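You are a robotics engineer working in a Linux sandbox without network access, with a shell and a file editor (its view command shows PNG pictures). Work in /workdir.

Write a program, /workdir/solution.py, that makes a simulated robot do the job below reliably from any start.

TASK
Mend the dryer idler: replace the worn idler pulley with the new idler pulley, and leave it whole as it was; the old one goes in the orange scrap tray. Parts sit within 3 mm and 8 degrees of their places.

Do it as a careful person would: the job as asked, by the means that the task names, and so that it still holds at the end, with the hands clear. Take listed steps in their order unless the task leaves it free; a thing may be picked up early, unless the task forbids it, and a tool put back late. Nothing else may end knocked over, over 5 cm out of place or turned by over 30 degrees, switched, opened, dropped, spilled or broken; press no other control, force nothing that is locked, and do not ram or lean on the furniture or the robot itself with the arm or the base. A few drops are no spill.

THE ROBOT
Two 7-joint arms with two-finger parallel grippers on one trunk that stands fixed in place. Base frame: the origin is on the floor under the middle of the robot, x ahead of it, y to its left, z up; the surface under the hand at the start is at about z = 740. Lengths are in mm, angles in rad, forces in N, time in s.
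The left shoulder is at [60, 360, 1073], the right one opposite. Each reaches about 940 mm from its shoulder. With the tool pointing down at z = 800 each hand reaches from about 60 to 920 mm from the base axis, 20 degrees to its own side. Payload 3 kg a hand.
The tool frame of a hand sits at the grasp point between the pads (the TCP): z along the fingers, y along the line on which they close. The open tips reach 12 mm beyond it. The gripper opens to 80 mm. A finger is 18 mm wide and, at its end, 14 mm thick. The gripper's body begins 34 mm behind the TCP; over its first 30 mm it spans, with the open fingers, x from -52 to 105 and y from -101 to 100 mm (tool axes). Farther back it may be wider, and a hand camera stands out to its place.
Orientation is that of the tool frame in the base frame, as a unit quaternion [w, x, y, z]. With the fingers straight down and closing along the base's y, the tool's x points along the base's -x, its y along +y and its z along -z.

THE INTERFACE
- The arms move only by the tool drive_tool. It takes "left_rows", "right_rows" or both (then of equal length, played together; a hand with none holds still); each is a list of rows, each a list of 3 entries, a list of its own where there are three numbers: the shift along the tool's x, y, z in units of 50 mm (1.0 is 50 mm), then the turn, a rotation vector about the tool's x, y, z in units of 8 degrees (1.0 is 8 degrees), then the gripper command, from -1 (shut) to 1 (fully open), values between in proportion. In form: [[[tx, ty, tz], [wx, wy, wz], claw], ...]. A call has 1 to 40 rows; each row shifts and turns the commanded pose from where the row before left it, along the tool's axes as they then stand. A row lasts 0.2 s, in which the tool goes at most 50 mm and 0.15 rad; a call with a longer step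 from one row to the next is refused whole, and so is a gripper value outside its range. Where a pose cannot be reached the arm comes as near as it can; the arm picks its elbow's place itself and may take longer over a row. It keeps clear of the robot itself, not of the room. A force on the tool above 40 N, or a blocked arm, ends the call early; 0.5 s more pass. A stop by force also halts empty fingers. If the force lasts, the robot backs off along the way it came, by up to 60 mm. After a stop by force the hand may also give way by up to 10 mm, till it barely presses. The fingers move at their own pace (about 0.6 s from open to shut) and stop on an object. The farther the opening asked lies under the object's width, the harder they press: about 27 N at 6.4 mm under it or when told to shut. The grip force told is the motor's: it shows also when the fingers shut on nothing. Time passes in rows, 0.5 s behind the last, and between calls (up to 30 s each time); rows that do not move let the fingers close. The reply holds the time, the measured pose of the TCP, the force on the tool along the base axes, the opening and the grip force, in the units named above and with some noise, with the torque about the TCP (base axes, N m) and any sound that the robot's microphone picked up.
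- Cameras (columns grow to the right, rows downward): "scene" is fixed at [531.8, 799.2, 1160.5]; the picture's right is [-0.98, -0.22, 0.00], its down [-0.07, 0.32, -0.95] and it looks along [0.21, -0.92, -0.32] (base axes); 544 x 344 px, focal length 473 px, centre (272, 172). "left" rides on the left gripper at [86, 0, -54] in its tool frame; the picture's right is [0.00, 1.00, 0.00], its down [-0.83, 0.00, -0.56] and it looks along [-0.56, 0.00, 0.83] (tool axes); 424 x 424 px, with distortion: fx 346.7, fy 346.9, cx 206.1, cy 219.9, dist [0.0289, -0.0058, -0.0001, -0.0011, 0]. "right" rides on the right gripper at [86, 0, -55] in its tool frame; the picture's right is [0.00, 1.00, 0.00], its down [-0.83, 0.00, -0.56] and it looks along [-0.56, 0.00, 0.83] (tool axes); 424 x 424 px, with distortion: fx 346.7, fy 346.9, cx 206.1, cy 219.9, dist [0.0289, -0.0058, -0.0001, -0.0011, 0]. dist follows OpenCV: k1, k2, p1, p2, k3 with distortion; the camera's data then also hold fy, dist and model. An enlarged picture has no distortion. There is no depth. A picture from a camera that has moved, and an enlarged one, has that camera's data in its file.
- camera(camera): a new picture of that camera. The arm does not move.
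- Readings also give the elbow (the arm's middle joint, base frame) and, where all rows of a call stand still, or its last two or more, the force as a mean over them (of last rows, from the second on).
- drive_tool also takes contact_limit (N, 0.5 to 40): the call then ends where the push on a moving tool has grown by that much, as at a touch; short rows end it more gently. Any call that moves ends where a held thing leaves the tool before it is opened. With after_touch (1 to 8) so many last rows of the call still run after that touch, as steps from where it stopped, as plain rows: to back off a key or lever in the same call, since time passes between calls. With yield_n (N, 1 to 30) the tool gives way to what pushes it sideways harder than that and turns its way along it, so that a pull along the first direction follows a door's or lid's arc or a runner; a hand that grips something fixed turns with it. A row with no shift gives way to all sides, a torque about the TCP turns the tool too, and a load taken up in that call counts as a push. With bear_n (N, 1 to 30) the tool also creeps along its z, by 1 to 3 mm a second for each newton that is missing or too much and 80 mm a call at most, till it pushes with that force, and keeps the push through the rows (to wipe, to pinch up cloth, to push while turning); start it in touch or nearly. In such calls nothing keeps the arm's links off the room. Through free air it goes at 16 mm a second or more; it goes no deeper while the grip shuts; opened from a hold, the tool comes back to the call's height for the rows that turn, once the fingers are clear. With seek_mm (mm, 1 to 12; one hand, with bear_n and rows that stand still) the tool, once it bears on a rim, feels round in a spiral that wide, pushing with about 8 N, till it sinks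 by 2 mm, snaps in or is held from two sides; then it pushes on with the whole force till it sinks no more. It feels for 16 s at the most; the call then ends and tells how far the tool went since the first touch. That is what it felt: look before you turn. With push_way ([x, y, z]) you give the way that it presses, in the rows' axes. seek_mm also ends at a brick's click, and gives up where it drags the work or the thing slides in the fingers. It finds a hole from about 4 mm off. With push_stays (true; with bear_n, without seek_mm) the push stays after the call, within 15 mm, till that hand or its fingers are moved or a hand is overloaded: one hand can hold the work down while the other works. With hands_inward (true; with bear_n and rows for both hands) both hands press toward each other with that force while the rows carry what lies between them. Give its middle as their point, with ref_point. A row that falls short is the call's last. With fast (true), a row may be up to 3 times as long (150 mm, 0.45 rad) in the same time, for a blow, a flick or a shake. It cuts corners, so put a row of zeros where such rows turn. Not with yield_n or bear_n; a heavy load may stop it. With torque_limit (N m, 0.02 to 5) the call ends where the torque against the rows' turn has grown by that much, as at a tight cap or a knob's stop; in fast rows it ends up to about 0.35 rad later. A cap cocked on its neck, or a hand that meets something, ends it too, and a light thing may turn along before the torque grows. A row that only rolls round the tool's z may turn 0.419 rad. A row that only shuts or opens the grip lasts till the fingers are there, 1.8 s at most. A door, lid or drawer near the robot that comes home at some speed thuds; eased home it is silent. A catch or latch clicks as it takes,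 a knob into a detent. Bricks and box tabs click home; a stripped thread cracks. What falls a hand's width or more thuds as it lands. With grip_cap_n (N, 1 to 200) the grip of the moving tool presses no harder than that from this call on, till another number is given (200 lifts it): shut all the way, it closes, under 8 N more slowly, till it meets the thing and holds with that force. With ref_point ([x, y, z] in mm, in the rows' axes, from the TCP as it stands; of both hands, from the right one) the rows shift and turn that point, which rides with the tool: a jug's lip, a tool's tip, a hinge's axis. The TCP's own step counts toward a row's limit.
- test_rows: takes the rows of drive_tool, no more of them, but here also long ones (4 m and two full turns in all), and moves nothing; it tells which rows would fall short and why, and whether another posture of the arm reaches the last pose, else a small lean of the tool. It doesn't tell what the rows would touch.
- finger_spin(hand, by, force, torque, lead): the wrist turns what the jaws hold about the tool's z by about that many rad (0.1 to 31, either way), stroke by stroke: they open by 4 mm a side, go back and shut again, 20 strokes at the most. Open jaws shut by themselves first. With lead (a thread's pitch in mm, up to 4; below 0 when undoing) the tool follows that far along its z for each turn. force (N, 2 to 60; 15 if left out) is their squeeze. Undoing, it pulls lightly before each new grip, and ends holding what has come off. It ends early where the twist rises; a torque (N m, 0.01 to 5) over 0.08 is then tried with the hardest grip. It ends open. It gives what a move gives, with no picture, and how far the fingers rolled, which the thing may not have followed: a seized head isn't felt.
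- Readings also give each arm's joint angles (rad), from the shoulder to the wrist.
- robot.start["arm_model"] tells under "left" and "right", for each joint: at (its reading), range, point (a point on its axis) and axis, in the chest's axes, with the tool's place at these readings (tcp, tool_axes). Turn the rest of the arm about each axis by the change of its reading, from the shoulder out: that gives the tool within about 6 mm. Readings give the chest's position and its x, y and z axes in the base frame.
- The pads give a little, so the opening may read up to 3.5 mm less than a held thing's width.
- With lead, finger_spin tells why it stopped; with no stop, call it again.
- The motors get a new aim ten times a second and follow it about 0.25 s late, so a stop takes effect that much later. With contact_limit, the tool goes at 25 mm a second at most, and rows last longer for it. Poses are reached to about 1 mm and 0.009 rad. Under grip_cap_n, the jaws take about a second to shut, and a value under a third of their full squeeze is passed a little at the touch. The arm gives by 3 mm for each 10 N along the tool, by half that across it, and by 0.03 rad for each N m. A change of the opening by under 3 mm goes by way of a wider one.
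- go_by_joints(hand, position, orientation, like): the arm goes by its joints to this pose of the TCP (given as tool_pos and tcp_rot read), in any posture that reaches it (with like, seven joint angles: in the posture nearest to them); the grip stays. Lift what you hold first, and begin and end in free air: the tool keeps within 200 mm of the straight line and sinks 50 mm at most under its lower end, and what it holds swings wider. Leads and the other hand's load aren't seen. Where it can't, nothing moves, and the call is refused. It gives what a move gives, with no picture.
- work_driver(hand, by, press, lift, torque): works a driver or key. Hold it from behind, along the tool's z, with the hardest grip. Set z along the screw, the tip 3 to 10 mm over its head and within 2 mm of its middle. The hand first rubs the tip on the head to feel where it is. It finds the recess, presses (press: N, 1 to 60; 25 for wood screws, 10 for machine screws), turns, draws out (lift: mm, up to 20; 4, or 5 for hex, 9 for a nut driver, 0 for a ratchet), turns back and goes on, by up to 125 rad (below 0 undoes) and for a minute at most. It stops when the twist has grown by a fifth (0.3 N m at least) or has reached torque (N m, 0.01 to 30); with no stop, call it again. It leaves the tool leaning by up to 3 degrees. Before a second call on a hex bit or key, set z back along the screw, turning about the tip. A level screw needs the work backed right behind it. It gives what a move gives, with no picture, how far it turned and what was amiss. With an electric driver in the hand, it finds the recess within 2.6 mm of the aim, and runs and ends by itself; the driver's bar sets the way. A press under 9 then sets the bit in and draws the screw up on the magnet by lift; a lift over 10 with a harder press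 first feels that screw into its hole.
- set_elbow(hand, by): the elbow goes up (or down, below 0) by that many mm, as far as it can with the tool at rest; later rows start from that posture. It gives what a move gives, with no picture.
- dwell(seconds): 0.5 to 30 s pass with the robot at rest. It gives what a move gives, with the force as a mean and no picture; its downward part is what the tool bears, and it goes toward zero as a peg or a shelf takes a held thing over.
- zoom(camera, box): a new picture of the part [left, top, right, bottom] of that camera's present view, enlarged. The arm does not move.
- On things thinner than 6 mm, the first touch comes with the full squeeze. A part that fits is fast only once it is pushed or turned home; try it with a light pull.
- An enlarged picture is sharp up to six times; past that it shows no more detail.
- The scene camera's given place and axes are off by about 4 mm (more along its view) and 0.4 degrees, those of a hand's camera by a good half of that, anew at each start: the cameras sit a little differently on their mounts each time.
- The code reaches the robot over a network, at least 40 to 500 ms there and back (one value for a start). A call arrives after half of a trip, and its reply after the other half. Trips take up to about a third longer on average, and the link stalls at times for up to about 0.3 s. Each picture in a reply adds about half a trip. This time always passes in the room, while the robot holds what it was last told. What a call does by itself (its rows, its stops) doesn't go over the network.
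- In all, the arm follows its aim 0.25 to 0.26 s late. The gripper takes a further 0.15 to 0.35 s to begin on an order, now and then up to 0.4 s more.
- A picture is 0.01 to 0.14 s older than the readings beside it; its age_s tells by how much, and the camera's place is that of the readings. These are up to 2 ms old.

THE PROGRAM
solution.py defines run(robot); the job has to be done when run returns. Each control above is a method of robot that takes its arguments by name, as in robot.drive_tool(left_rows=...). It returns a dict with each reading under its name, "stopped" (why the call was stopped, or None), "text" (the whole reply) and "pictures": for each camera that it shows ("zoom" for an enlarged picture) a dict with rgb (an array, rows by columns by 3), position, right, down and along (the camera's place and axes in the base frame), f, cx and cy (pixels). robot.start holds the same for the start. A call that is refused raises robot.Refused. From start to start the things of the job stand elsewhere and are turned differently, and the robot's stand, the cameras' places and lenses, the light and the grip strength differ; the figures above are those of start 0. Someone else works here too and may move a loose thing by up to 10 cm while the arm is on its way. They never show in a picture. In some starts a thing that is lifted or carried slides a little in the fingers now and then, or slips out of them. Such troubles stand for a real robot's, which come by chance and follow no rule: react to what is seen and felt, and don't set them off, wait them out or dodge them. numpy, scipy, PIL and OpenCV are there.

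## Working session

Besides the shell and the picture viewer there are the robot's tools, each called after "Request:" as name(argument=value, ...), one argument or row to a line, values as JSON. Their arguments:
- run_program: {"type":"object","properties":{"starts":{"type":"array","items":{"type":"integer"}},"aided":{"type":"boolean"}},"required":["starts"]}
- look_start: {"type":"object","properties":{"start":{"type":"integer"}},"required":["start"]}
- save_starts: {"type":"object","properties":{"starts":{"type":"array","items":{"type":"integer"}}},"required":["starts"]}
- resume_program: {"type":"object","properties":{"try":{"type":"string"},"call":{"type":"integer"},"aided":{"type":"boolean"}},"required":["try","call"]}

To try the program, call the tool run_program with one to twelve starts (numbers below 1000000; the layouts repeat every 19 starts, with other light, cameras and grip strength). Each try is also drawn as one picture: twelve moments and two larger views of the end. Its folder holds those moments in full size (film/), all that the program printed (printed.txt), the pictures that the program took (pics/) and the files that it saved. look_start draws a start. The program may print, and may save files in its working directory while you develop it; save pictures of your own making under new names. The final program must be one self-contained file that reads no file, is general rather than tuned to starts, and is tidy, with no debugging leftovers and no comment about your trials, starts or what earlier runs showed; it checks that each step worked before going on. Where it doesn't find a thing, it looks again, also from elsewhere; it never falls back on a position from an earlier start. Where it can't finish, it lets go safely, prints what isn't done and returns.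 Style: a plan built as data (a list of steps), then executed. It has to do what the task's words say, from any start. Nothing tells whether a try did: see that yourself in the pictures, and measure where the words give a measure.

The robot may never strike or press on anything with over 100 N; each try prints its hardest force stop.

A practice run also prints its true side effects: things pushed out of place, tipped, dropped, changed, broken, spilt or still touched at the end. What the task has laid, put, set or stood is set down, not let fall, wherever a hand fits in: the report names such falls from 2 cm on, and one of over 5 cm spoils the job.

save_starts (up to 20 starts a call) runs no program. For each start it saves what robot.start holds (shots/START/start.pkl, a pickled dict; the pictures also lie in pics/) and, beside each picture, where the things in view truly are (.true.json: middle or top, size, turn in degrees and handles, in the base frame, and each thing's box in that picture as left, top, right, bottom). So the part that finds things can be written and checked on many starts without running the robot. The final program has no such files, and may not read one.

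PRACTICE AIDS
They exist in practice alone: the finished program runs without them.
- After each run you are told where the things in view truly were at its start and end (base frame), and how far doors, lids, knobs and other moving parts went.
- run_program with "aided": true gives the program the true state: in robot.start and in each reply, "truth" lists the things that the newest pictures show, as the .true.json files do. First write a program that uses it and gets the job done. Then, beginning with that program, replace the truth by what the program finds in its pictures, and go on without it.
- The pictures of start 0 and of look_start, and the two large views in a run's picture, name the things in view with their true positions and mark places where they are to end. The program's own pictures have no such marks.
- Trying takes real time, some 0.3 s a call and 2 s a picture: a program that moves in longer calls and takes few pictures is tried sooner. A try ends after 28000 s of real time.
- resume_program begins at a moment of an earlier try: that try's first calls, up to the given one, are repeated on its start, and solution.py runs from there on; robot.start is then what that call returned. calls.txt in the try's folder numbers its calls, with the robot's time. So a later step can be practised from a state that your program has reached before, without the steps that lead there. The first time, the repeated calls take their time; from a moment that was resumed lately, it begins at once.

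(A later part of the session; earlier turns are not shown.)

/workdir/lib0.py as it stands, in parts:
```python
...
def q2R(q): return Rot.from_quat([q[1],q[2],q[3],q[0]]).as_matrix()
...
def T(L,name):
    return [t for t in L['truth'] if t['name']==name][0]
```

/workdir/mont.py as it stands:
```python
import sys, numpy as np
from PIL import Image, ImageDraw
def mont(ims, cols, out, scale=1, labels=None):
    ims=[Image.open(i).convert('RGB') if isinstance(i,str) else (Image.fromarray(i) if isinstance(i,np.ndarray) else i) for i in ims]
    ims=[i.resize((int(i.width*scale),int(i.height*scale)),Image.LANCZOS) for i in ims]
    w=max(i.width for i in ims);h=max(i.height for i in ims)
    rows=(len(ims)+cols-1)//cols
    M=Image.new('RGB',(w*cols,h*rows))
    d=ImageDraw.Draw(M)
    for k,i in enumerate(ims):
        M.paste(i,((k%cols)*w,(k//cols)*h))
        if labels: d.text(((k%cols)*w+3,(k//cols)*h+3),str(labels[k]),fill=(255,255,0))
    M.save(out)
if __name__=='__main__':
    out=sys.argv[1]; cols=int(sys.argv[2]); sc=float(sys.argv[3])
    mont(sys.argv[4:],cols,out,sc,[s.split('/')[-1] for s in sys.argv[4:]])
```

Request:
run_program(
  starts=[0],
  aided=true,
)

```text
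start 0: the program ran to its end; ended at 90 s after 108 calls; force stops 0; side effects: none; picture: runs/004_start0/film.png
truly, at the start (base frame, mm): new idler pulley middle [742.0, -196.0, 763.0], turned -172.0 degrees; red retainer cap middle [710.0, -45.0, 804.0], turned -90.0 degrees; worn idler pulley middle [710.0, -45.0, 784.0], turned -90.0 degrees; scrap tray top [710.0, 168.0, 756.0], turned -90.0 degrees; orange scrap tray middle [710.0, 168.0, 767.0], turned -90.0 degrees; idler arm middle [710.0, -10.0, 778.0], turned -90.0 degrees; idler job board middle [700.0, -10.0, 746.0], turned -90.0 degrees
truly, at the end (base frame, mm): new idler pulley middle [788.0, -220.0, 763.0], turned -176.0 degrees; red retainer cap middle [710.0, -45.0, 804.0], turned -90.0 degrees; worn idler pulley middle [614.0, -105.0, 763.0], turned -90.0 degrees; scrap tray top [710.0, 168.0, 756.0], turned -90.0 degrees; idler arm middle [710.0, -10.0, 778.0], turned -90.0 degrees; idler job board middle [700.0, -10.0, 746.0], turned -90.0 degrees; orange scrap tray middle [710.0, 168.0, 767.0], turned -90.0 degrees; idler leaflet middle [953.0, 141.0, 873.0], turned -92.0 degrees
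truly, parts that move: second window handle turns from 0 (shut) to 90 (open) degrees: 0 at the start, 0 to 0 on the way, 0 at the end
75.1 right [709.7, -45.5, 824.2] [-0.003, 0.001, 1.0, 0.0] F [0.2, 0.6, 0.1] T [0.01, -0.01, 0.03] gap 25.3 27.2 None []
   TRUE [('red retainer cap', [710.0, -46.0, 819.0], 1)]
76.0 right [709.9, -45.6, 822.6] [-0.003, 0.001, 1.0, 0.0] F [0.4, -0.3, 0.2] T [-0.02, 0.03, -0.02] gap 25.3 26.7 None []
76.8 right [709.2, -47.0, 820.7] [-0.003, 0.001, 1.0, 0.0] F [0.4, -0.1, -0.5] T [0.01, 0.01, -0.03] gap 25.3 27.3 None []
77.6 right [709.2, -46.7, 819.7] [-0.003, 0.001, 1.0, 0.0] F [-0.3, 0.3, 0.7] T [0.01, -0.01, 0.02] gap 25.3 26.4 None []
78.3 right [708.8, -46.5, 817.6] [0.0, 0.0, 1.0, 0.0] F [-0.2, 0.4, 0.0] T [-0.01, -0.05, -0.02] gap 25.3 27.0 None []
79.1 right [710.2, -45.3, 816.2] [0.002, 0.0, 1.0, 0.001] F [-0.5, -0.1, -0.6] T [-0.04, -0.01, 0.0] gap 25.3 27.3 None []
79.8 right [709.6, -45.5, 814.5] [0.001, 0.0, 1.0, 0.001] F [0.3, 0.8, 0.3] T [0.03, 0.03, 0.05] gap 25.3 27.2 None []
80.6 right [709.6, -45.6, 813.2] [0.002, 0.0, 1.0, 0.001] F [-0.8, -0.2, 0.4] T [-0.03, -0.02, -0.01] gap 25.3 27.3 None []
81.4 right [709.5, -45.0, 810.9] [0.002, 0.0, 1.0, 0.001] F [0.5, 0.4, 0.5] T [0.0, -0.02, 0.02] gap 25.3 27.2 None []
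82.1 right [709.8, -44.5, 809.9] [0.002, 0.001, 1.0, 0.0] F [0.7, -0.2, 1.1] T [0.01, 0.03, 0.02] gap 25.3 27.0 None []
82.9 right [710.0, -45.1, 810.0] [0.002, 0.0, 1.0, 0.001] F [-0.7, 1.1, 2.9] T [0.01, 0.0, 0.01] gap 25.3 27.3 None []
83.7 right [710.1, -45.0, 809.9] [0.002, 0.0, 1.0, 0.001] F [-1.3, -1.3, 5.8] T [-0.06, 0.02, -0.02] gap 25.3 26.0 None []
84.4 right [710.2, -45.0, 809.8] [0.003, 0.0, 1.0, 0.002] F [-3.2, 1.9, 9.1] T [-0.01, 0.03, -0.03] gap 25.3 27.5 None []
85.2 right [709.8, -45.0, 808.9] [0.003, 0.0, 1.0, 0.001] F [-5.6, -0.1, 9.6] T [0.02, 0.07, 0.0] gap 25.3 26.7 None ['heard: snap']
86.0 right [709.8, -45.0, 808.9] [0.003, 0.0, 1.0, 0.002] F [-5.8, 0.2, 12.3] T [0.04, 0.03, -0.05] gap 25.3 27.0 None []
86.7 right [709.8, -45.0, 808.9] [0.004, 0.001, 1.0, 0.002] F [-7.8, -1.7, 17.9] T [-0.03, 0.09, -0.05] gap 25.3 27.2 None []
87.5 right [710.1, -44.9, 807.9] [0.003, 0.001, 1.0, 0.0] F [-9.7, -5.4, 18.5] T [-0.11, 0.05, -0.03] gap 25.4 27.1 None []
   TRUE [('red retainer cap', [710.0, -45.0, 804.0], 0)]
89.2 right [710.1, -45.0, 807.8] [0.002, 0.001, 1.0, 0.0] F [0.1, -0.2, -0.1] T [0.01, 0.02, 0.01] gap 48.4 0.1 None []
90.2 right [710.7, -45.9, 855.5] [-0.003, -0.003, 1.0, -0.001] F [-0.7, -0.1, -0.6] T [0.01, -0.02, 0.02] gap 48.4 0.0 None []
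   TRUE [('red retainer cap', [710.0, -45.0, 804.0], 0)]
```

```bash
cd /workdir; cut -c1-150 runs/004_start0/printed.txt | sed 's/ None \[\]//; s/T \[[^]]*\]//; s/right //' | head -75;  python3 mont.py v/a.png 5 0.8 $(ls runs/004_start0/pics/*right.png | grep -v 000_)
```

```text
2.1 [711.4, -47.8, 852.3] [-0.001, 0.0, 1.0, -0.001] F [0.9, -0.5, 0.0]  gap 47.8 0.0
3.3 [708.1, -43.5, 810.0] [0.0, -0.001, 1.0, 0.0] F [0.9, -0.4, 0.4]  gap 47.8 0.1
4.1 [710.3, -44.1, 810.3] [0.0, 0.0, 1.0, 0.0] F [0.2, 0.2, 0.3]  gap 47.8 0.1
4.8 [710.4, -45.3, 810.4] [0.0, -0.001, 1.0, 0.0] F [0.2, -0.2, -0.1]  gap 47.8 0.0
6.0 [710.4, -44.9, 810.5] [0.0, 0.0, 1.0, 0.0] F [0.5, 0.5, 0.2]  gap 25.1 26.5
7.5 [709.4, -43.5, 834.3] [0.0, 0.0, 1.0, 0.0] F [0.4, -0.4, -0.6]  gap 25.1 27.2 None ['heard: pop']
9.2 [614.2, 2.4, 835.0] [0.001, -0.001, 1.0, 0.0] F [0.6, -1.2, -0.2]  gap 25.1 26.8
10.1 [617.6, 5.2, 774.4] [0.001, -0.001, 1.0, 0.0] F [-0.3, 0.1, 0.6]  gap 25.1 27.1
11.6 [615.5, 5.3, 767.0] [0.0, -0.001, 1.0, 0.0] F [0.2, 0.1, 0.2]  gap 25.1 27.0 stopped in row 4 (right hand): the force o
12.7 [615.5, 5.3, 767.0] [0.0, 0.003, 1.0, 0.0] F [-0.3, 0.2, -0.4]  gap 48.2 0.1
14.0 [613.7, 4.8, 851.2] [0.0, 0.0, 1.0, -0.001] F [0.3, -0.3, 0.2]  gap 79.9 0.1
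   TRUE [('red retainer cap', [615.0, 5.0, 760.0], 0)]
15.5 [705.0, -45.2, 853.9] [-0.001, -0.001, 1.0, 0.002] F [-0.8, -0.1, 0.5]  gap 79.9 0.0
16.6 [712.0, -44.5, 794.9] [0.001, -0.001, 1.0, 0.002] F [-0.2, 0.6, 1.1]  gap 79.9 0.1
17.4 [711.6, -44.2, 795.2] [0.002, -0.001, 1.0, -0.003] F [0.0, -0.4, -0.1]  gap 79.9 0.0
18.1 [710.7, -44.6, 797.2] [-0.004, 0.003, 1.0, 0.0] F [-0.5, 0.6, -0.4]  gap 79.9 0.1
18.9 [710.7, -45.3, 795.9] [0.0, -0.001, 1.0, 0.001] F [-0.1, 0.2, 0.1]  gap 79.9 0.1
20.6 [710.8, -45.3, 795.9] [0.0, -0.001, 1.0, 0.001] F [0.9, -0.3, 0.4]  gap 55.3 26.9
   TRUE [('worn idler pulley', [710.0, -45.0, 784.0], 0)]
21.9 [710.8, -45.3, 795.9] [0.0, -0.001, 1.0, 0.001] F [0.5, 0.1, 0.7]  gap 80.0 0.0
22.7 [709.5, -44.5, 790.0] [0.001, -0.001, 1.0, 0.001] F [-0.7, -0.9, -0.7]  gap 80.0 0.1
24.3 [709.5, -44.5, 790.1] [0.001, -0.001, 1.0, 0.001] F [1.0, -0.2, 0.9]  gap 55.1 26.7
   TRUE [('worn idler pulley', [710.0, -45.0, 784.0], 0)]
25.7 [709.5, -44.5, 790.1] [0.001, -0.001, 1.0, 0.002] F [0.2, -0.1, 0.4]  gap 80.1 0.1
26.4 [710.7, -45.5, 783.0] [0.001, 0.0, 1.0, -0.002] F [-0.5, -0.3, -0.5]  gap 80.1 0.0
27.4 [709.6, -44.7, 784.4] [0.001, -0.001, 1.0, 0.002] F [0.3, -0.7, 0.1]  gap 80.1 0.1
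29.0 [709.6, -44.9, 784.2] [0.001, -0.001, 1.0, 0.002] F [-0.4, -0.5, 0.6]  gap 55.9 26.7
   TRUE [('worn idler pulley', [710.0, -45.0, 784.0], 0)]
30.4 [709.6, -44.9, 784.2] [0.001, -0.001, 1.0, 0.002] F [0.0, -0.1, -0.5]  gap 79.8 0.0
31.1 [709.7, -45.8, 791.1] [-0.002, 0.003, 1.0, -0.003] F [0.7, 0.4, -1.1]  gap 79.8 0.0
31.9 [710.8, -44.3, 790.7] [0.002, -0.002, 1.0, 0.003] F [-0.1, -0.9, 0.0]  gap 79.8 0.2
32.8 [710.2, -45.7, 788.4] [-0.003, 0.0, 1.0, -0.003] F [-0.1, 0.1, -0.3]  gap 79.8 0.1
33.6 [709.8, -44.6, 790.6] [0.001, -0.001, 1.0, 0.002] F [-0.2, 0.3, 0.2]  gap 79.8 0.1
35.2 [709.3, -44.8, 790.1] [0.0, -0.001, 1.0, 0.001] F [-1.0, -0.9, 0.1]  gap 55.3 26.9
37.6 [710.9, -45.6, 833.1] [0.0, -0.001, 1.0, 0.002] F [0.1, 0.0, -0.5]  gap 55.3 27.5
   TRUE [('worn idler pulley', [711.0, -46.0, 827.0], 0)]
39.7 [615.8, -101.0, 830.3] [0.002, 0.0, 1.0, 0.001] F [-0.5, -0.5, -1.5]  gap 55.3 27.3
40.6 [615.9, -105.9, 777.1] [0.001, 0.004, 1.0, -0.003] F [-0.6, 0.3, -0.6]  gap 55.3 26.5
42.3 [613.3, -104.6, 768.9] [0.0, -0.001, 1.0, -0.002] F [-0.3, -0.9, -0.5]  gap 55.3 26.7 stopped in row 5 (right hand): t
44.2 [613.3, -105.6, 768.8] [0.0, -0.001, 1.0, -0.002] F [0.3, -0.7, -0.1]  gap 79.9 0.1
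45.5 [614.4, -105.5, 848.9] [0.0, -0.001, 1.0, 0.003] F [-0.2, 1.2, 0.1]  gap 79.9 0.0
   TRUE [('worn idler pulley', [614.0, -105.0, 763.0], 0)]
46.9 [709.6, -46.2, 843.0] [-0.002, 0.003, 1.0, -0.002] F [-0.2, 0.2, 0.4]  gap 79.9 0.1
   TRUE [('idler arm', [710.0, -10.0, 778.0], 0)]
48.5 [741.5, -192.6, 844.4] [0.0, -0.003, 1.0, 0.003] F [0.3, 0.0, 0.0]  gap 79.9 0.0
49.8 [743.4, -198.0, 767.9] [0.001, 0.003, 1.0, -0.002] F [0.4, 0.5, 0.2]  gap 79.9 0.0
50.6 [742.3, -196.1, 769.4] [0.003, -0.003, 1.0, -0.001] F [-0.2, -0.2, 0.3]  gap 79.9 0.0
   TRUE [('new idler pulley', [788.0, -220.0, 763.0], 0)]
52.1 [742.1, -195.7, 769.1] [0.002, -0.003, 1.0, -0.001] F [1.0, 0.5, -0.2]  gap 0.1 20.6
53.1 [744.6, -198.2, 837.3] [-0.001, 0.0, 1.0, 0.002] F [-0.5, -0.6, -0.3]  gap 0.1 21.4
   TRUE [('new idler pulley', [788.0, -220.0, 763.0], 0)]
55.4 [707.0, -45.1, 829.6] [-0.002, 0.001, 1.0, 0.001] F [-0.7, -0.3, 0.3]  gap 0.1 20.7
56.2 [710.6, -44.5, 830.2] [0.0, 0.001, 1.0, -0.003] F [-0.6, -0.6, 0.0]  gap 0.1 20.7
57.0 [710.6, -44.4, 830.5] [-0.001, 0.001, 1.0, 0.001] F [-0.3, -0.3, -0.5]  gap 0.1 21.0
57.7 [710.6, -45.2, 830.3] [-0.001, 0.001, 1.0, 0.001] F [-0.2, 1.3, 1.0]  gap 0.1 20.4
   TRUE [('new idler pulley', [788.0, -220.0, 763.0], 0)]
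60.0 [711.1, -45.5, 817.2] [0.0, 0.001, 1.0, 0.001] F [0.2, -0.1, -0.1]  gap 0.1 20.6 stopped in row 8 (right hand): the f
   TRUE [('new idler pulley', [788.0, -220.0, 763.0], 0)]
62.0 [711.1, -45.4, 817.2] [0.0, 0.001, 1.0, 0.001] F [0.4, 0.4, 0.9]  gap 80.1 0.1
63.0 [707.3, -45.2, 853.0] [0.001, -0.004, 1.0, 0.001] F [0.5, -0.3, -0.6]  gap 80.1 0.0
   TRUE [('new idler pulley', [788.0, -220.0, 763.0], 0)]
64.6 [615.5, 6.6, 841.0] [0.002, 0.002, 1.0, 0.0] F [0.6, -0.8, -0.7]  gap 48.1 0.1
66.0 [613.6, 3.6, 765.4] [-0.001, 0.001, 1.0, -0.001] F [-0.4, 0.6, 0.2]  gap 48.1 0.1
66.7 [616.2, 5.5, 766.3] [-0.001, 0.001, 1.0, -0.001] F [0.2, -0.2, -0.1]  gap 48.1 0.1
67.6 [615.7, 3.8, 766.6] [-0.001, -0.004, 1.0, -0.001] F [-0.3, 1.4, 0.5]  gap 48.1 0.0
68.3 [615.3, 5.2, 765.6] [0.003, 0.001, 1.0, 0.0] F [0.0, -0.6, -0.3]  gap 48.1 0.2
70.1 [615.2, 5.3, 765.6] [0.003, 0.001, 1.0, 0.0] F [0.0, 0.7, -0.6]  gap 25.3 26.8
71.0 [615.8, 2.5, 834.0] [-0.002, 0.001, 1.0, -0.001] F [-0.8, 0.8, -0.5]  gap 25.3 27.2
72.8 [709.4, -42.8, 825.9] [0.002, 0.0, 1.0, 0.001] F [-0.3, -0.6, 0.2]  gap 25.3 26.5
73.6 [710.5, -45.1, 823.0] [0.002, 0.0, 1.0, 0.001] F [-0.8, 0.2, -0.4]  gap 25.3 26.7
74.3 [710.2, -44.2, 824.1] [-0.003, 0.001, 1.0, -0.001] F [-0.5, -0.7, -0.3]  gap 25.3 27.7
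75.1 [709.7, -45.5, 824.2] [-0.003, 0.001, 1.0, 0.0] F [0.2, 0.6, 0.1]  gap 25.3 27.2
   TRUE [('red retainer cap', [710.0, -46.0, 819.0], 1)]
76.0 [709.9, -45.6, 822.6] [-0.003, 0.001, 1.0, 0.0] F [0.4, -0.3, 0.2]  gap 25.3 26.7
76.8 [709.2, -47.0, 820.7] [-0.003, 0.001, 1.0, 0.0] F [0.4, -0.1, -0.5]  gap 25.3 27.3
```

View /workdir/v/a.png

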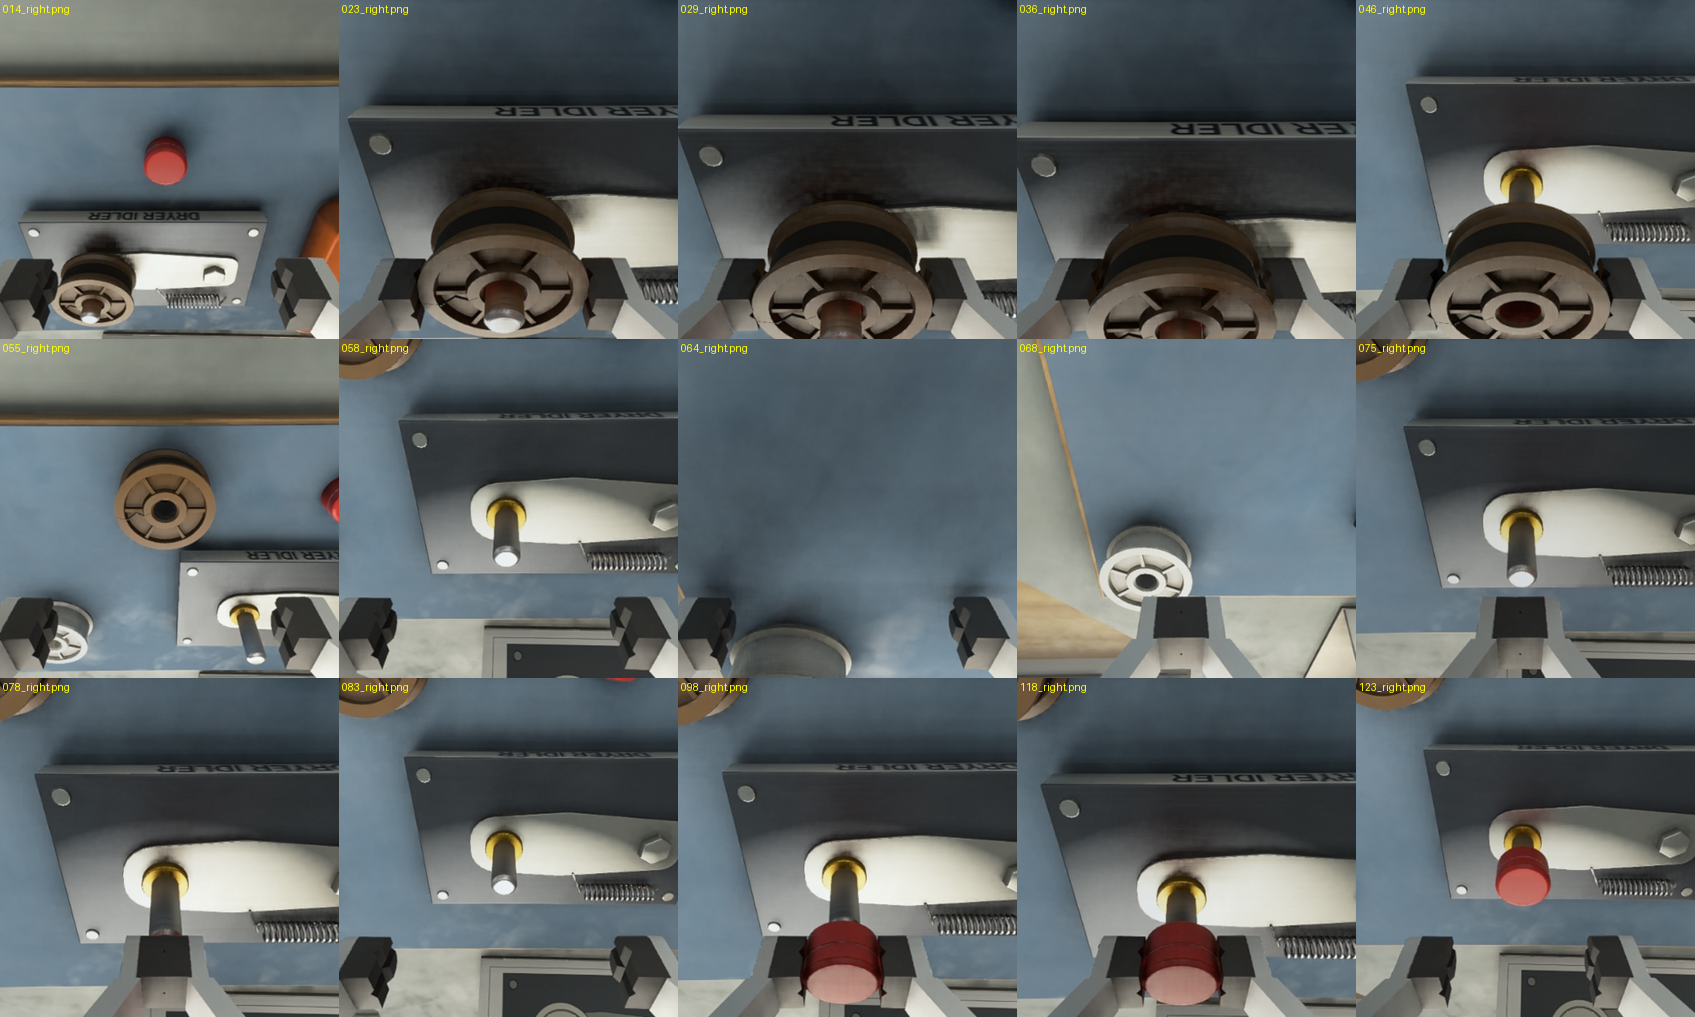

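```bash
cd /workdir; python3 -c "
from mont import *
import pickle,json
ims=[];L=[]
for s in range(19):
    d=pickle.load(open(f'shots/{s}/start.pkl','rb'))
    for c in ('right','left'):
        ims.append(d['pictures'][c]['rgb']);L.append(s)
mont(ims,8,'v/a.png',0.5,L)
from lib0 import *
for s in range(19):
    d=pickle.load(open(f'shots/{s}/start.pkl','rb'))
    p=d['pictures']['right'];R=q2R(d['right_tcp_rot'])
    print(s,(R.T@(p['position']-d['right_tool_pos'])).round(1),(R.T@p['along']).round(4),p['f'],p['cx'],p['cy'],p['dist'])
"
```

```text
0 [ 85.1  -0.1 -54.6] [-0.5625  0.      0.8268] 346.7 206.1 219.9 [ 0.0289 -0.0058 -0.0001 -0.0011  0.    ]
1 [ 85.3  -0.6 -54. ] [-0.5618  0.0009  0.8273] 346.7 206.1 219.9 [ 0.0289 -0.0058 -0.0001 -0.0011  0.    ]
2 [ 85.6   0.2 -54.5] [-0.5624  0.0011  0.8268] 346.7 206.1 219.9 [ 0.0289 -0.0058 -0.0001 -0.0011  0.    ]
3 [ 85.9  -0.5 -54.5] [-5.641e-01 -6.000e-04  8.257e-01] 346.7 206.1 219.9 [ 0.0289 -0.0058 -0.0001 -0.0011  0.    ]
4 [ 86.2   0.1 -54.6] [-0.5621  0.0011  0.8271] 346.7 206.1 219.9 [ 0.0289 -0.0058 -0.0001 -0.0011  0.    ]
5 [ 86.1   0.4 -54.8] [-5.623e-01 -7.000e-04  8.269e-01] 346.7 206.1 219.9 [ 0.0289 -0.0058 -0.0001 -0.0011  0.    ]
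6 [ 85.4  -0.1 -54.7] [-0.5624  0.0016  0.8269] 346.7 206.1 219.9 [ 0.0289 -0.0058 -0.0001 -0.0011  0.    ]
7 [ 86.3   0.4 -54.5] [-5.637e-01 -1.000e-04  8.259e-01] 346.7 206.1 219.9 [ 0.0289 -0.0058 -0.0001 -0.0011  0.    ]
8 [ 86.3   0.3 -54.4] [-5.627e-01  5.000e-04  8.267e-01] 346.7 206.1 219.9 [ 0.0289 -0.0058 -0.0001 -0.0011  0.    ]
9 [ 85.9  -0.2 -54.8] [-0.5625  0.0012  0.8268] 346.7 206.1 219.9 [ 0.0289 -0.0058 -0.0001 -0.0011  0.    ]
10 [ 85.9  -0.1 -54.6] [-5.633e-01 -2.000e-04  8.263e-01] 346.7 206.1 219.9 [ 0.0289 -0.0058 -0.0001 -0.0011  0.    ]
11 [ 85.6   0.3 -54.5] [-5.626e-01  8.000e-04  8.268e-01] 346.7 206.1 219.9 [ 0.0289 -0.0058 -0.0001 -0.0011  0.    ]
12 [ 86.   -0.5 -54.5] [-5.615e-01  5.000e-04  8.274e-01] 346.7 206.1 219.9 [ 0.0289 -0.0058 -0.0001 -0.0011  0.    ]
13 [ 85.9  -0.1 -54.5] [-5.623e-01  3.000e-04  8.270e-01] 346.7 206.1 219.9 [ 0.0289 -0.0058 -0.0001 -0.0011  0.    ]
14 [ 85.2  -0.3 -54.7] [-0.5646 -0.0014  0.8253] 346.7 206.1 219.9 [ 0.0289 -0.0058 -0.0001 -0.0011  0.    ]
15 [ 85.2  -0.3 -54.6] [-0.5623  0.0017  0.8269] 346.7 206.1 219.9 [ 0.0289 -0.0058 -0.0001 -0.0011  0.    ]
16 [ 85.9   0.4 -54.5] [-0.5637 -0.0029  0.826 ] 346.7 206.1 219.9 [ 0.0289 -0.0058 -0.0001 -0.0011  0.    ]
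17 [ 85.4   0.1 -54.8] [-0.5619  0.0012  0.8273] 346.7 206.1 219.9 [ 0.0289 -0.0058 -0.0001 -0.0011  0.    ]
18 [ 85.8  -0.6 -54.7] [-0.5615  0.0021  0.8274] 346.7 206.1 219.9 [ 0.0289 -0.0058 -0.0001 -0.0011  0.    ]
```

View /workdir/v/a.png

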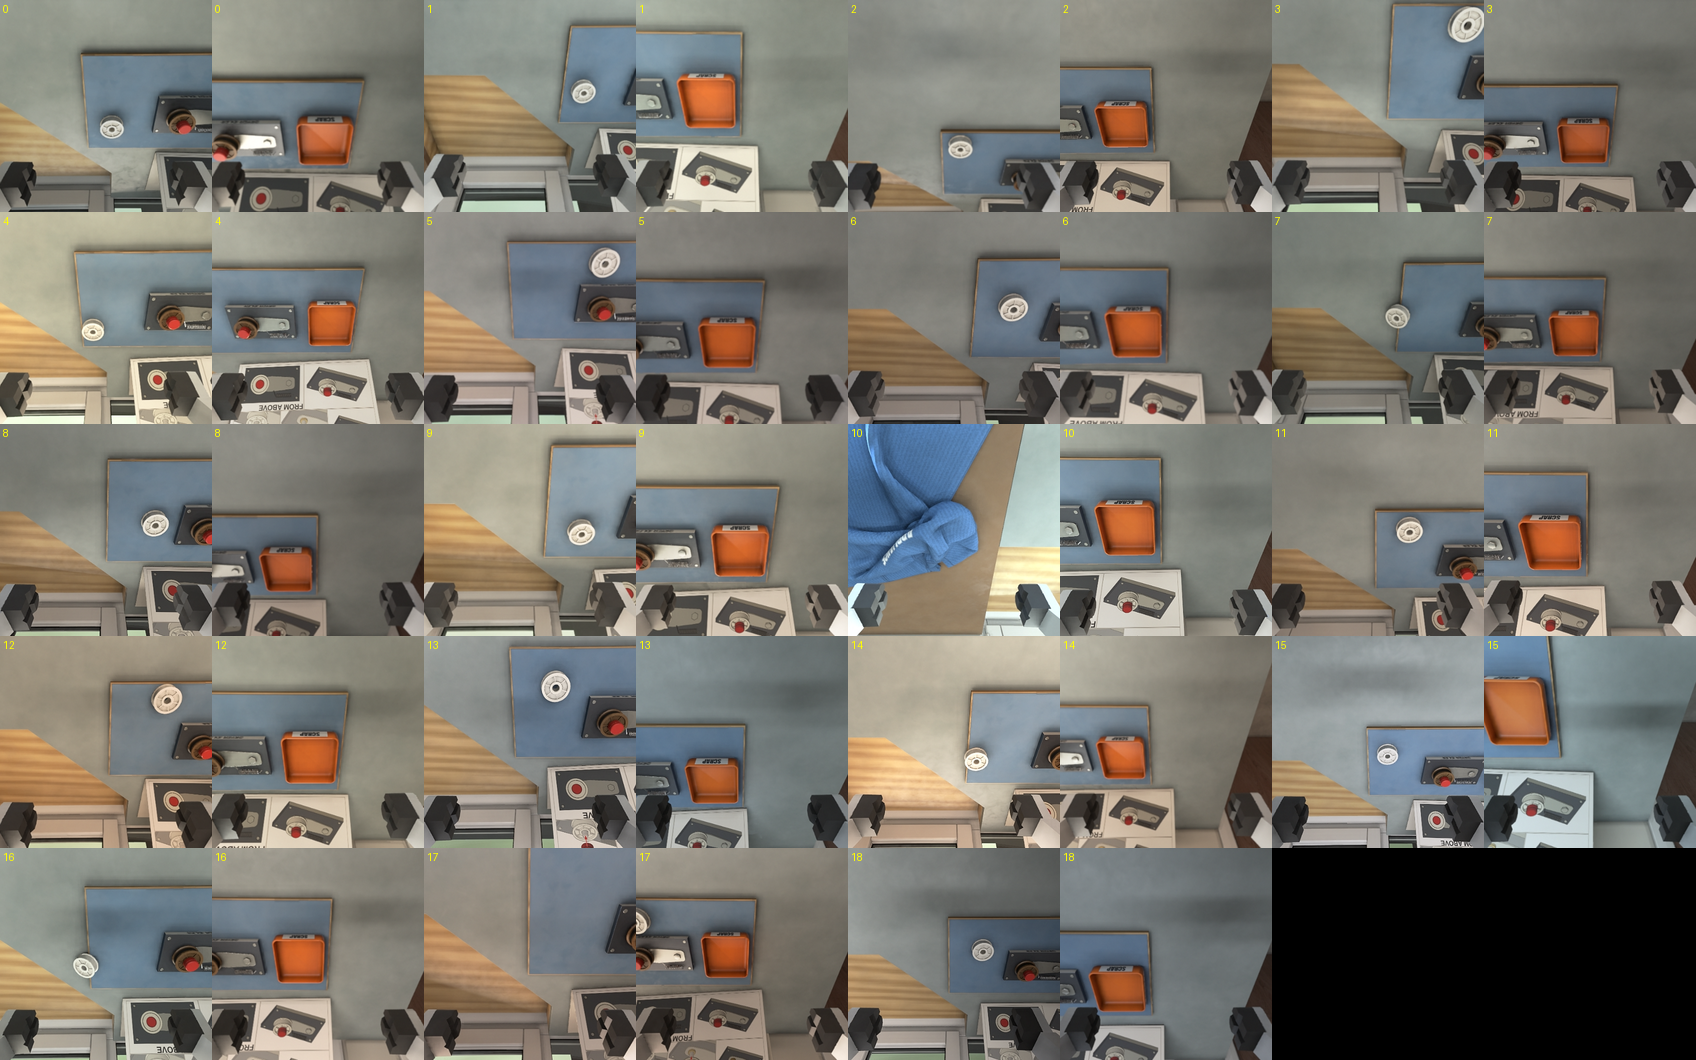

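```bash
cd /workdir; cat > collect.py <<'E'
import numpy as np, cv2, pickle
from scipy.spatial.transform import Rotation as Rot
def q2R(q): return Rot.from_quat([q[1],q[2],q[3],q[0]]).as_matrix()
DOWN=np.diag([-1.,1.,-1.]); Z=np.array([0,0,1.])
def Rz(a): return Rot.from_rotvec([0,0,a]).as_matrix()
def Ry(a): return Rot.from_rotvec([0,a,0]).as_matrix()
def ori(y,t): return Rz(np.radians(y))@Ry(-np.radians(t))@DOWN
SH={'left':np.array([60,360,1073.]),'right':np.array([60,-360,1073.])}
def wrist(h,p,R):
    q=p-207*R[:,2]-SH[h]; u=q-(q@R[:,2])*R[:,2]; u/=np.linalg.norm(u)
    return np.linalg.norm(q-88*u)
class Bot:
    def __init__(s,robot):
        s.r=robot; s.last=robot.start; s.claw={'left':1.,'right':1.}; s.cmd={h:s.pose(h) for h in s.claw}; s.data=[]; s.truth={}
        s.upd(robot.start)
    def upd(s,r):
        for t in r.get('truth',[]):
            if 'centre' in t: s.truth[t['name'].split()[0] if 'idler '!=t['name'][:6] else t['name'].split()[1]]=t
    def T(s,n): return np.array(s.truth[n]['centre'])
    def pose(s,h): return np.array(s.last[h+'_tool_pos']),q2R(s.last[h+'_tcp_rot'])
    def go(s,h,p,R=None,step=40,claw=None,**k):
        p0,R0=s.cmd[h]; p=np.array(p,float)
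        if R is None: R=R0
        if claw is not None: s.claw[h]=claw
        rv=Rot.from_matrix(R0.T@R).as_rotvec(); d=p-p0
        n=max(1,int(np.ceil(max(np.linalg.norm(d)/step,np.linalg.norm(rv)/0.13))))
        rows=[[list((R0@Rot.from_rotvec(rv*i/n).as_matrix()).T@d/n/50),list(rv/n/np.radians(8)),s.claw[h]] for i in range(n)]
        s.last=s.r.drive_tool(**{h+'_rows':rows},**k)
        s.cmd[h]=(p,R)
        m,Rm=s.pose(h); L=s.last
        print(L['t'],h[0],m,'err',(m-p).round(1),(1000*Rot.from_matrix(Rm@R.T).as_rotvec()).round(0),'w%.0f'%wrist(h,p,R),'F',L[h+'_contact_force'],'gap',L[h+'_finger_gap'],L[h+'_grip_force'],L['stopped'] or '',[l for l in L['text'].split('\n') if not l.startswith(('left','right','t:','chest','stopped'))] or '')
        if s.last['stopped']: s.cmd[h]=s.pose(h)
        return s.last
    def grip(s,h,c): return s.go(h,*s.cmd[h],claw=c)
    def snap(s,h,tag):
        r=s.r.camera(camera=h); s.upd(r)
        s.data.append(dict(tag=tag,hand=h,pic=r['pictures'][h],pose=s.pose(h),gap=s.last[h+'_finger_gap'],truth=r['truth']))
    def view(s,h,c,yaw,tilt,dist,tag):
        R=ori(yaw,tilt); p=c-R@(np.array([86,0,-55])+dist*np.array([-.5625,0,.8268]))
        s.go(h,p,R); s.snap(h,tag)
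def head(h,p): d=p-SH[h]; return np.degrees(np.arctan2(d[1],d[0]))
def run(robot):
    b=Bot(robot)
    try: job(b)
    finally: pickle.dump(b.data,open('data.pkl','wb'))
def job(b):
    h='right'
    cap=b.T('red'); pul=b.T('worn'); 
    b.go('left',[480,380,1020],DOWN)
    b.go(h,[cap[0]-130,cap[1]-60,1020],DOWN); b.snap(h,'survey')
    hd=head(h,cap)
    b.view(h,cap,hd-60,0,170,'idler'); b.view(h,cap,hd+50,0,170,'idler'); b.view(h,cap,hd,20,170,'idler'); b.view(h,cap,0,0,135,'idler')
    b.go(h,cap+Z*6,DOWN,claw=0.2,step=15); b.snap(h,'cap_open'); b.grip(h,-1)
    b.go(h,cap+Z*30,step=5); b.snap(h,'cap_held')
    new=b.T('new')
    park=max([cap+[-95,y,0] for y in(-60,0,60)]+[cap+[0,-110,0]],key=lambda p:min(90,np.linalg.norm((p-new)[:2]))-0.01*p[1]); park[2]=760
    b.go(h,park+Z*72,DOWN); b.go(h,park+Z*14,DOWN); b.snap(h,'cap_held'); b.go(h,park,DOWN,step=3,contact_limit=4); b.grip(h,0.2)
    b.go(h,park+Z*72,DOWN,claw=1); b.snap(h,'cap_loose')
    b.go(h,[520,-380,950],DOWN)
    h='left'; hd=head(h,pul)
    t=[t for t in (0,10,15,20,25) if wrist(h,pul+Z*8,ori(hd,t))<705][0]
    b.view(h,b.T('orange'),0,0,260,'tray')
    b.view(h,pul,hd-40,max(t-10,0),170,'worn'); b.view(h,pul,hd+40,t,170,'worn'); b.view(h,pul,hd,t,160,'worn')
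    R=ori(hd,t)
    b.go(h,pul+Z*60,R); b.go(h,pul+Z*8,R,step=15); b.snap(h,'worn_open'); b.grip(h,-1); b.go(h,pul+Z*48,R,step=6); b.snap(h,'worn_held')
    tray=b.T('orange'); R=ori(0,t)
    b.go(h,[*tray[:2],832],R); b.snap(h,'worn_held_tray'); tray=b.T('orange')
    b.go(h,[*tray[:2],785],R); b.go(h,[*tray[:2],768],R,step=3,contact_limit=4); b.grip(h,0.65); b.go(h,[*tray[:2],860],R)
    b.view(h,tray,0,0,220,'tray_full')
    b.go(h,[480,380,980],DOWN)
    h='right'
    b.view(h,pul,0,0,170,'shaft')
    b.view(h,b.T('new'),-30,0,200,'new'); b.view(h,b.T('new'),20,0,160,'new'); new=b.T('new')
    R=ori(90 if abs(new[1]-b.T('job')[1])>240 else 0 if abs(new[0]-pul[0])>60 or abs(new[1]-pul[1])>125 else 90,0)
    b.go(h,new+Z*70,R); b.go(h,new+Z*8,R,step=15); b.snap(h,'new_open'); b.grip(h,-1); b.go(h,[*new[:2],832],R,step=15); b.snap(h,'new_held')
    b.go(h,[*pul[:2],830],DOWN); b.snap(h,'new_held')
    off=b.T('new')-b.pose(h)[0]; print('off',off,b.truth['new']['tilt'])
    if np.linalg.norm(off)>30: return
    b.go(h,pul+Z*37-off,DOWN); b.go(h,pul-Z*6-off,DOWN,step=3,contact_limit=10); b.snap(h,'new_in'); b.grip(h,1)
    b.go(h,pul+Z*70,DOWN); b.snap(h,'new_on')
    b.view(h,b.T('red'),0,0,160,'cap_loose'); c=b.T('red')
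    b.go(h,c+Z*6,DOWN,step=15,claw=0.2); b.grip(h,-1); b.go(h,[*c[:2],830],DOWN,step=15); b.snap(h,'cap_held')
    b.go(h,cap+Z*22,DOWN); b.snap(h,'cap_held')
    off=b.T('red')-b.pose(h)[0]; print('off',off,b.truth['red']['tilt'])
    if np.linalg.norm(off)>30: return
    b.go(h,cap+Z*12-off,DOWN); b.go(h,cap-Z*12-off,DOWN,step=3,contact_limit=20); b.snap(h,'cap_in'); b.grip(h,0.2)
    b.go(h,cap+Z*70,DOWN,claw=1); b.snap(h,'done')
E
cp collect.py solution.py
```

```text
(no output)
```

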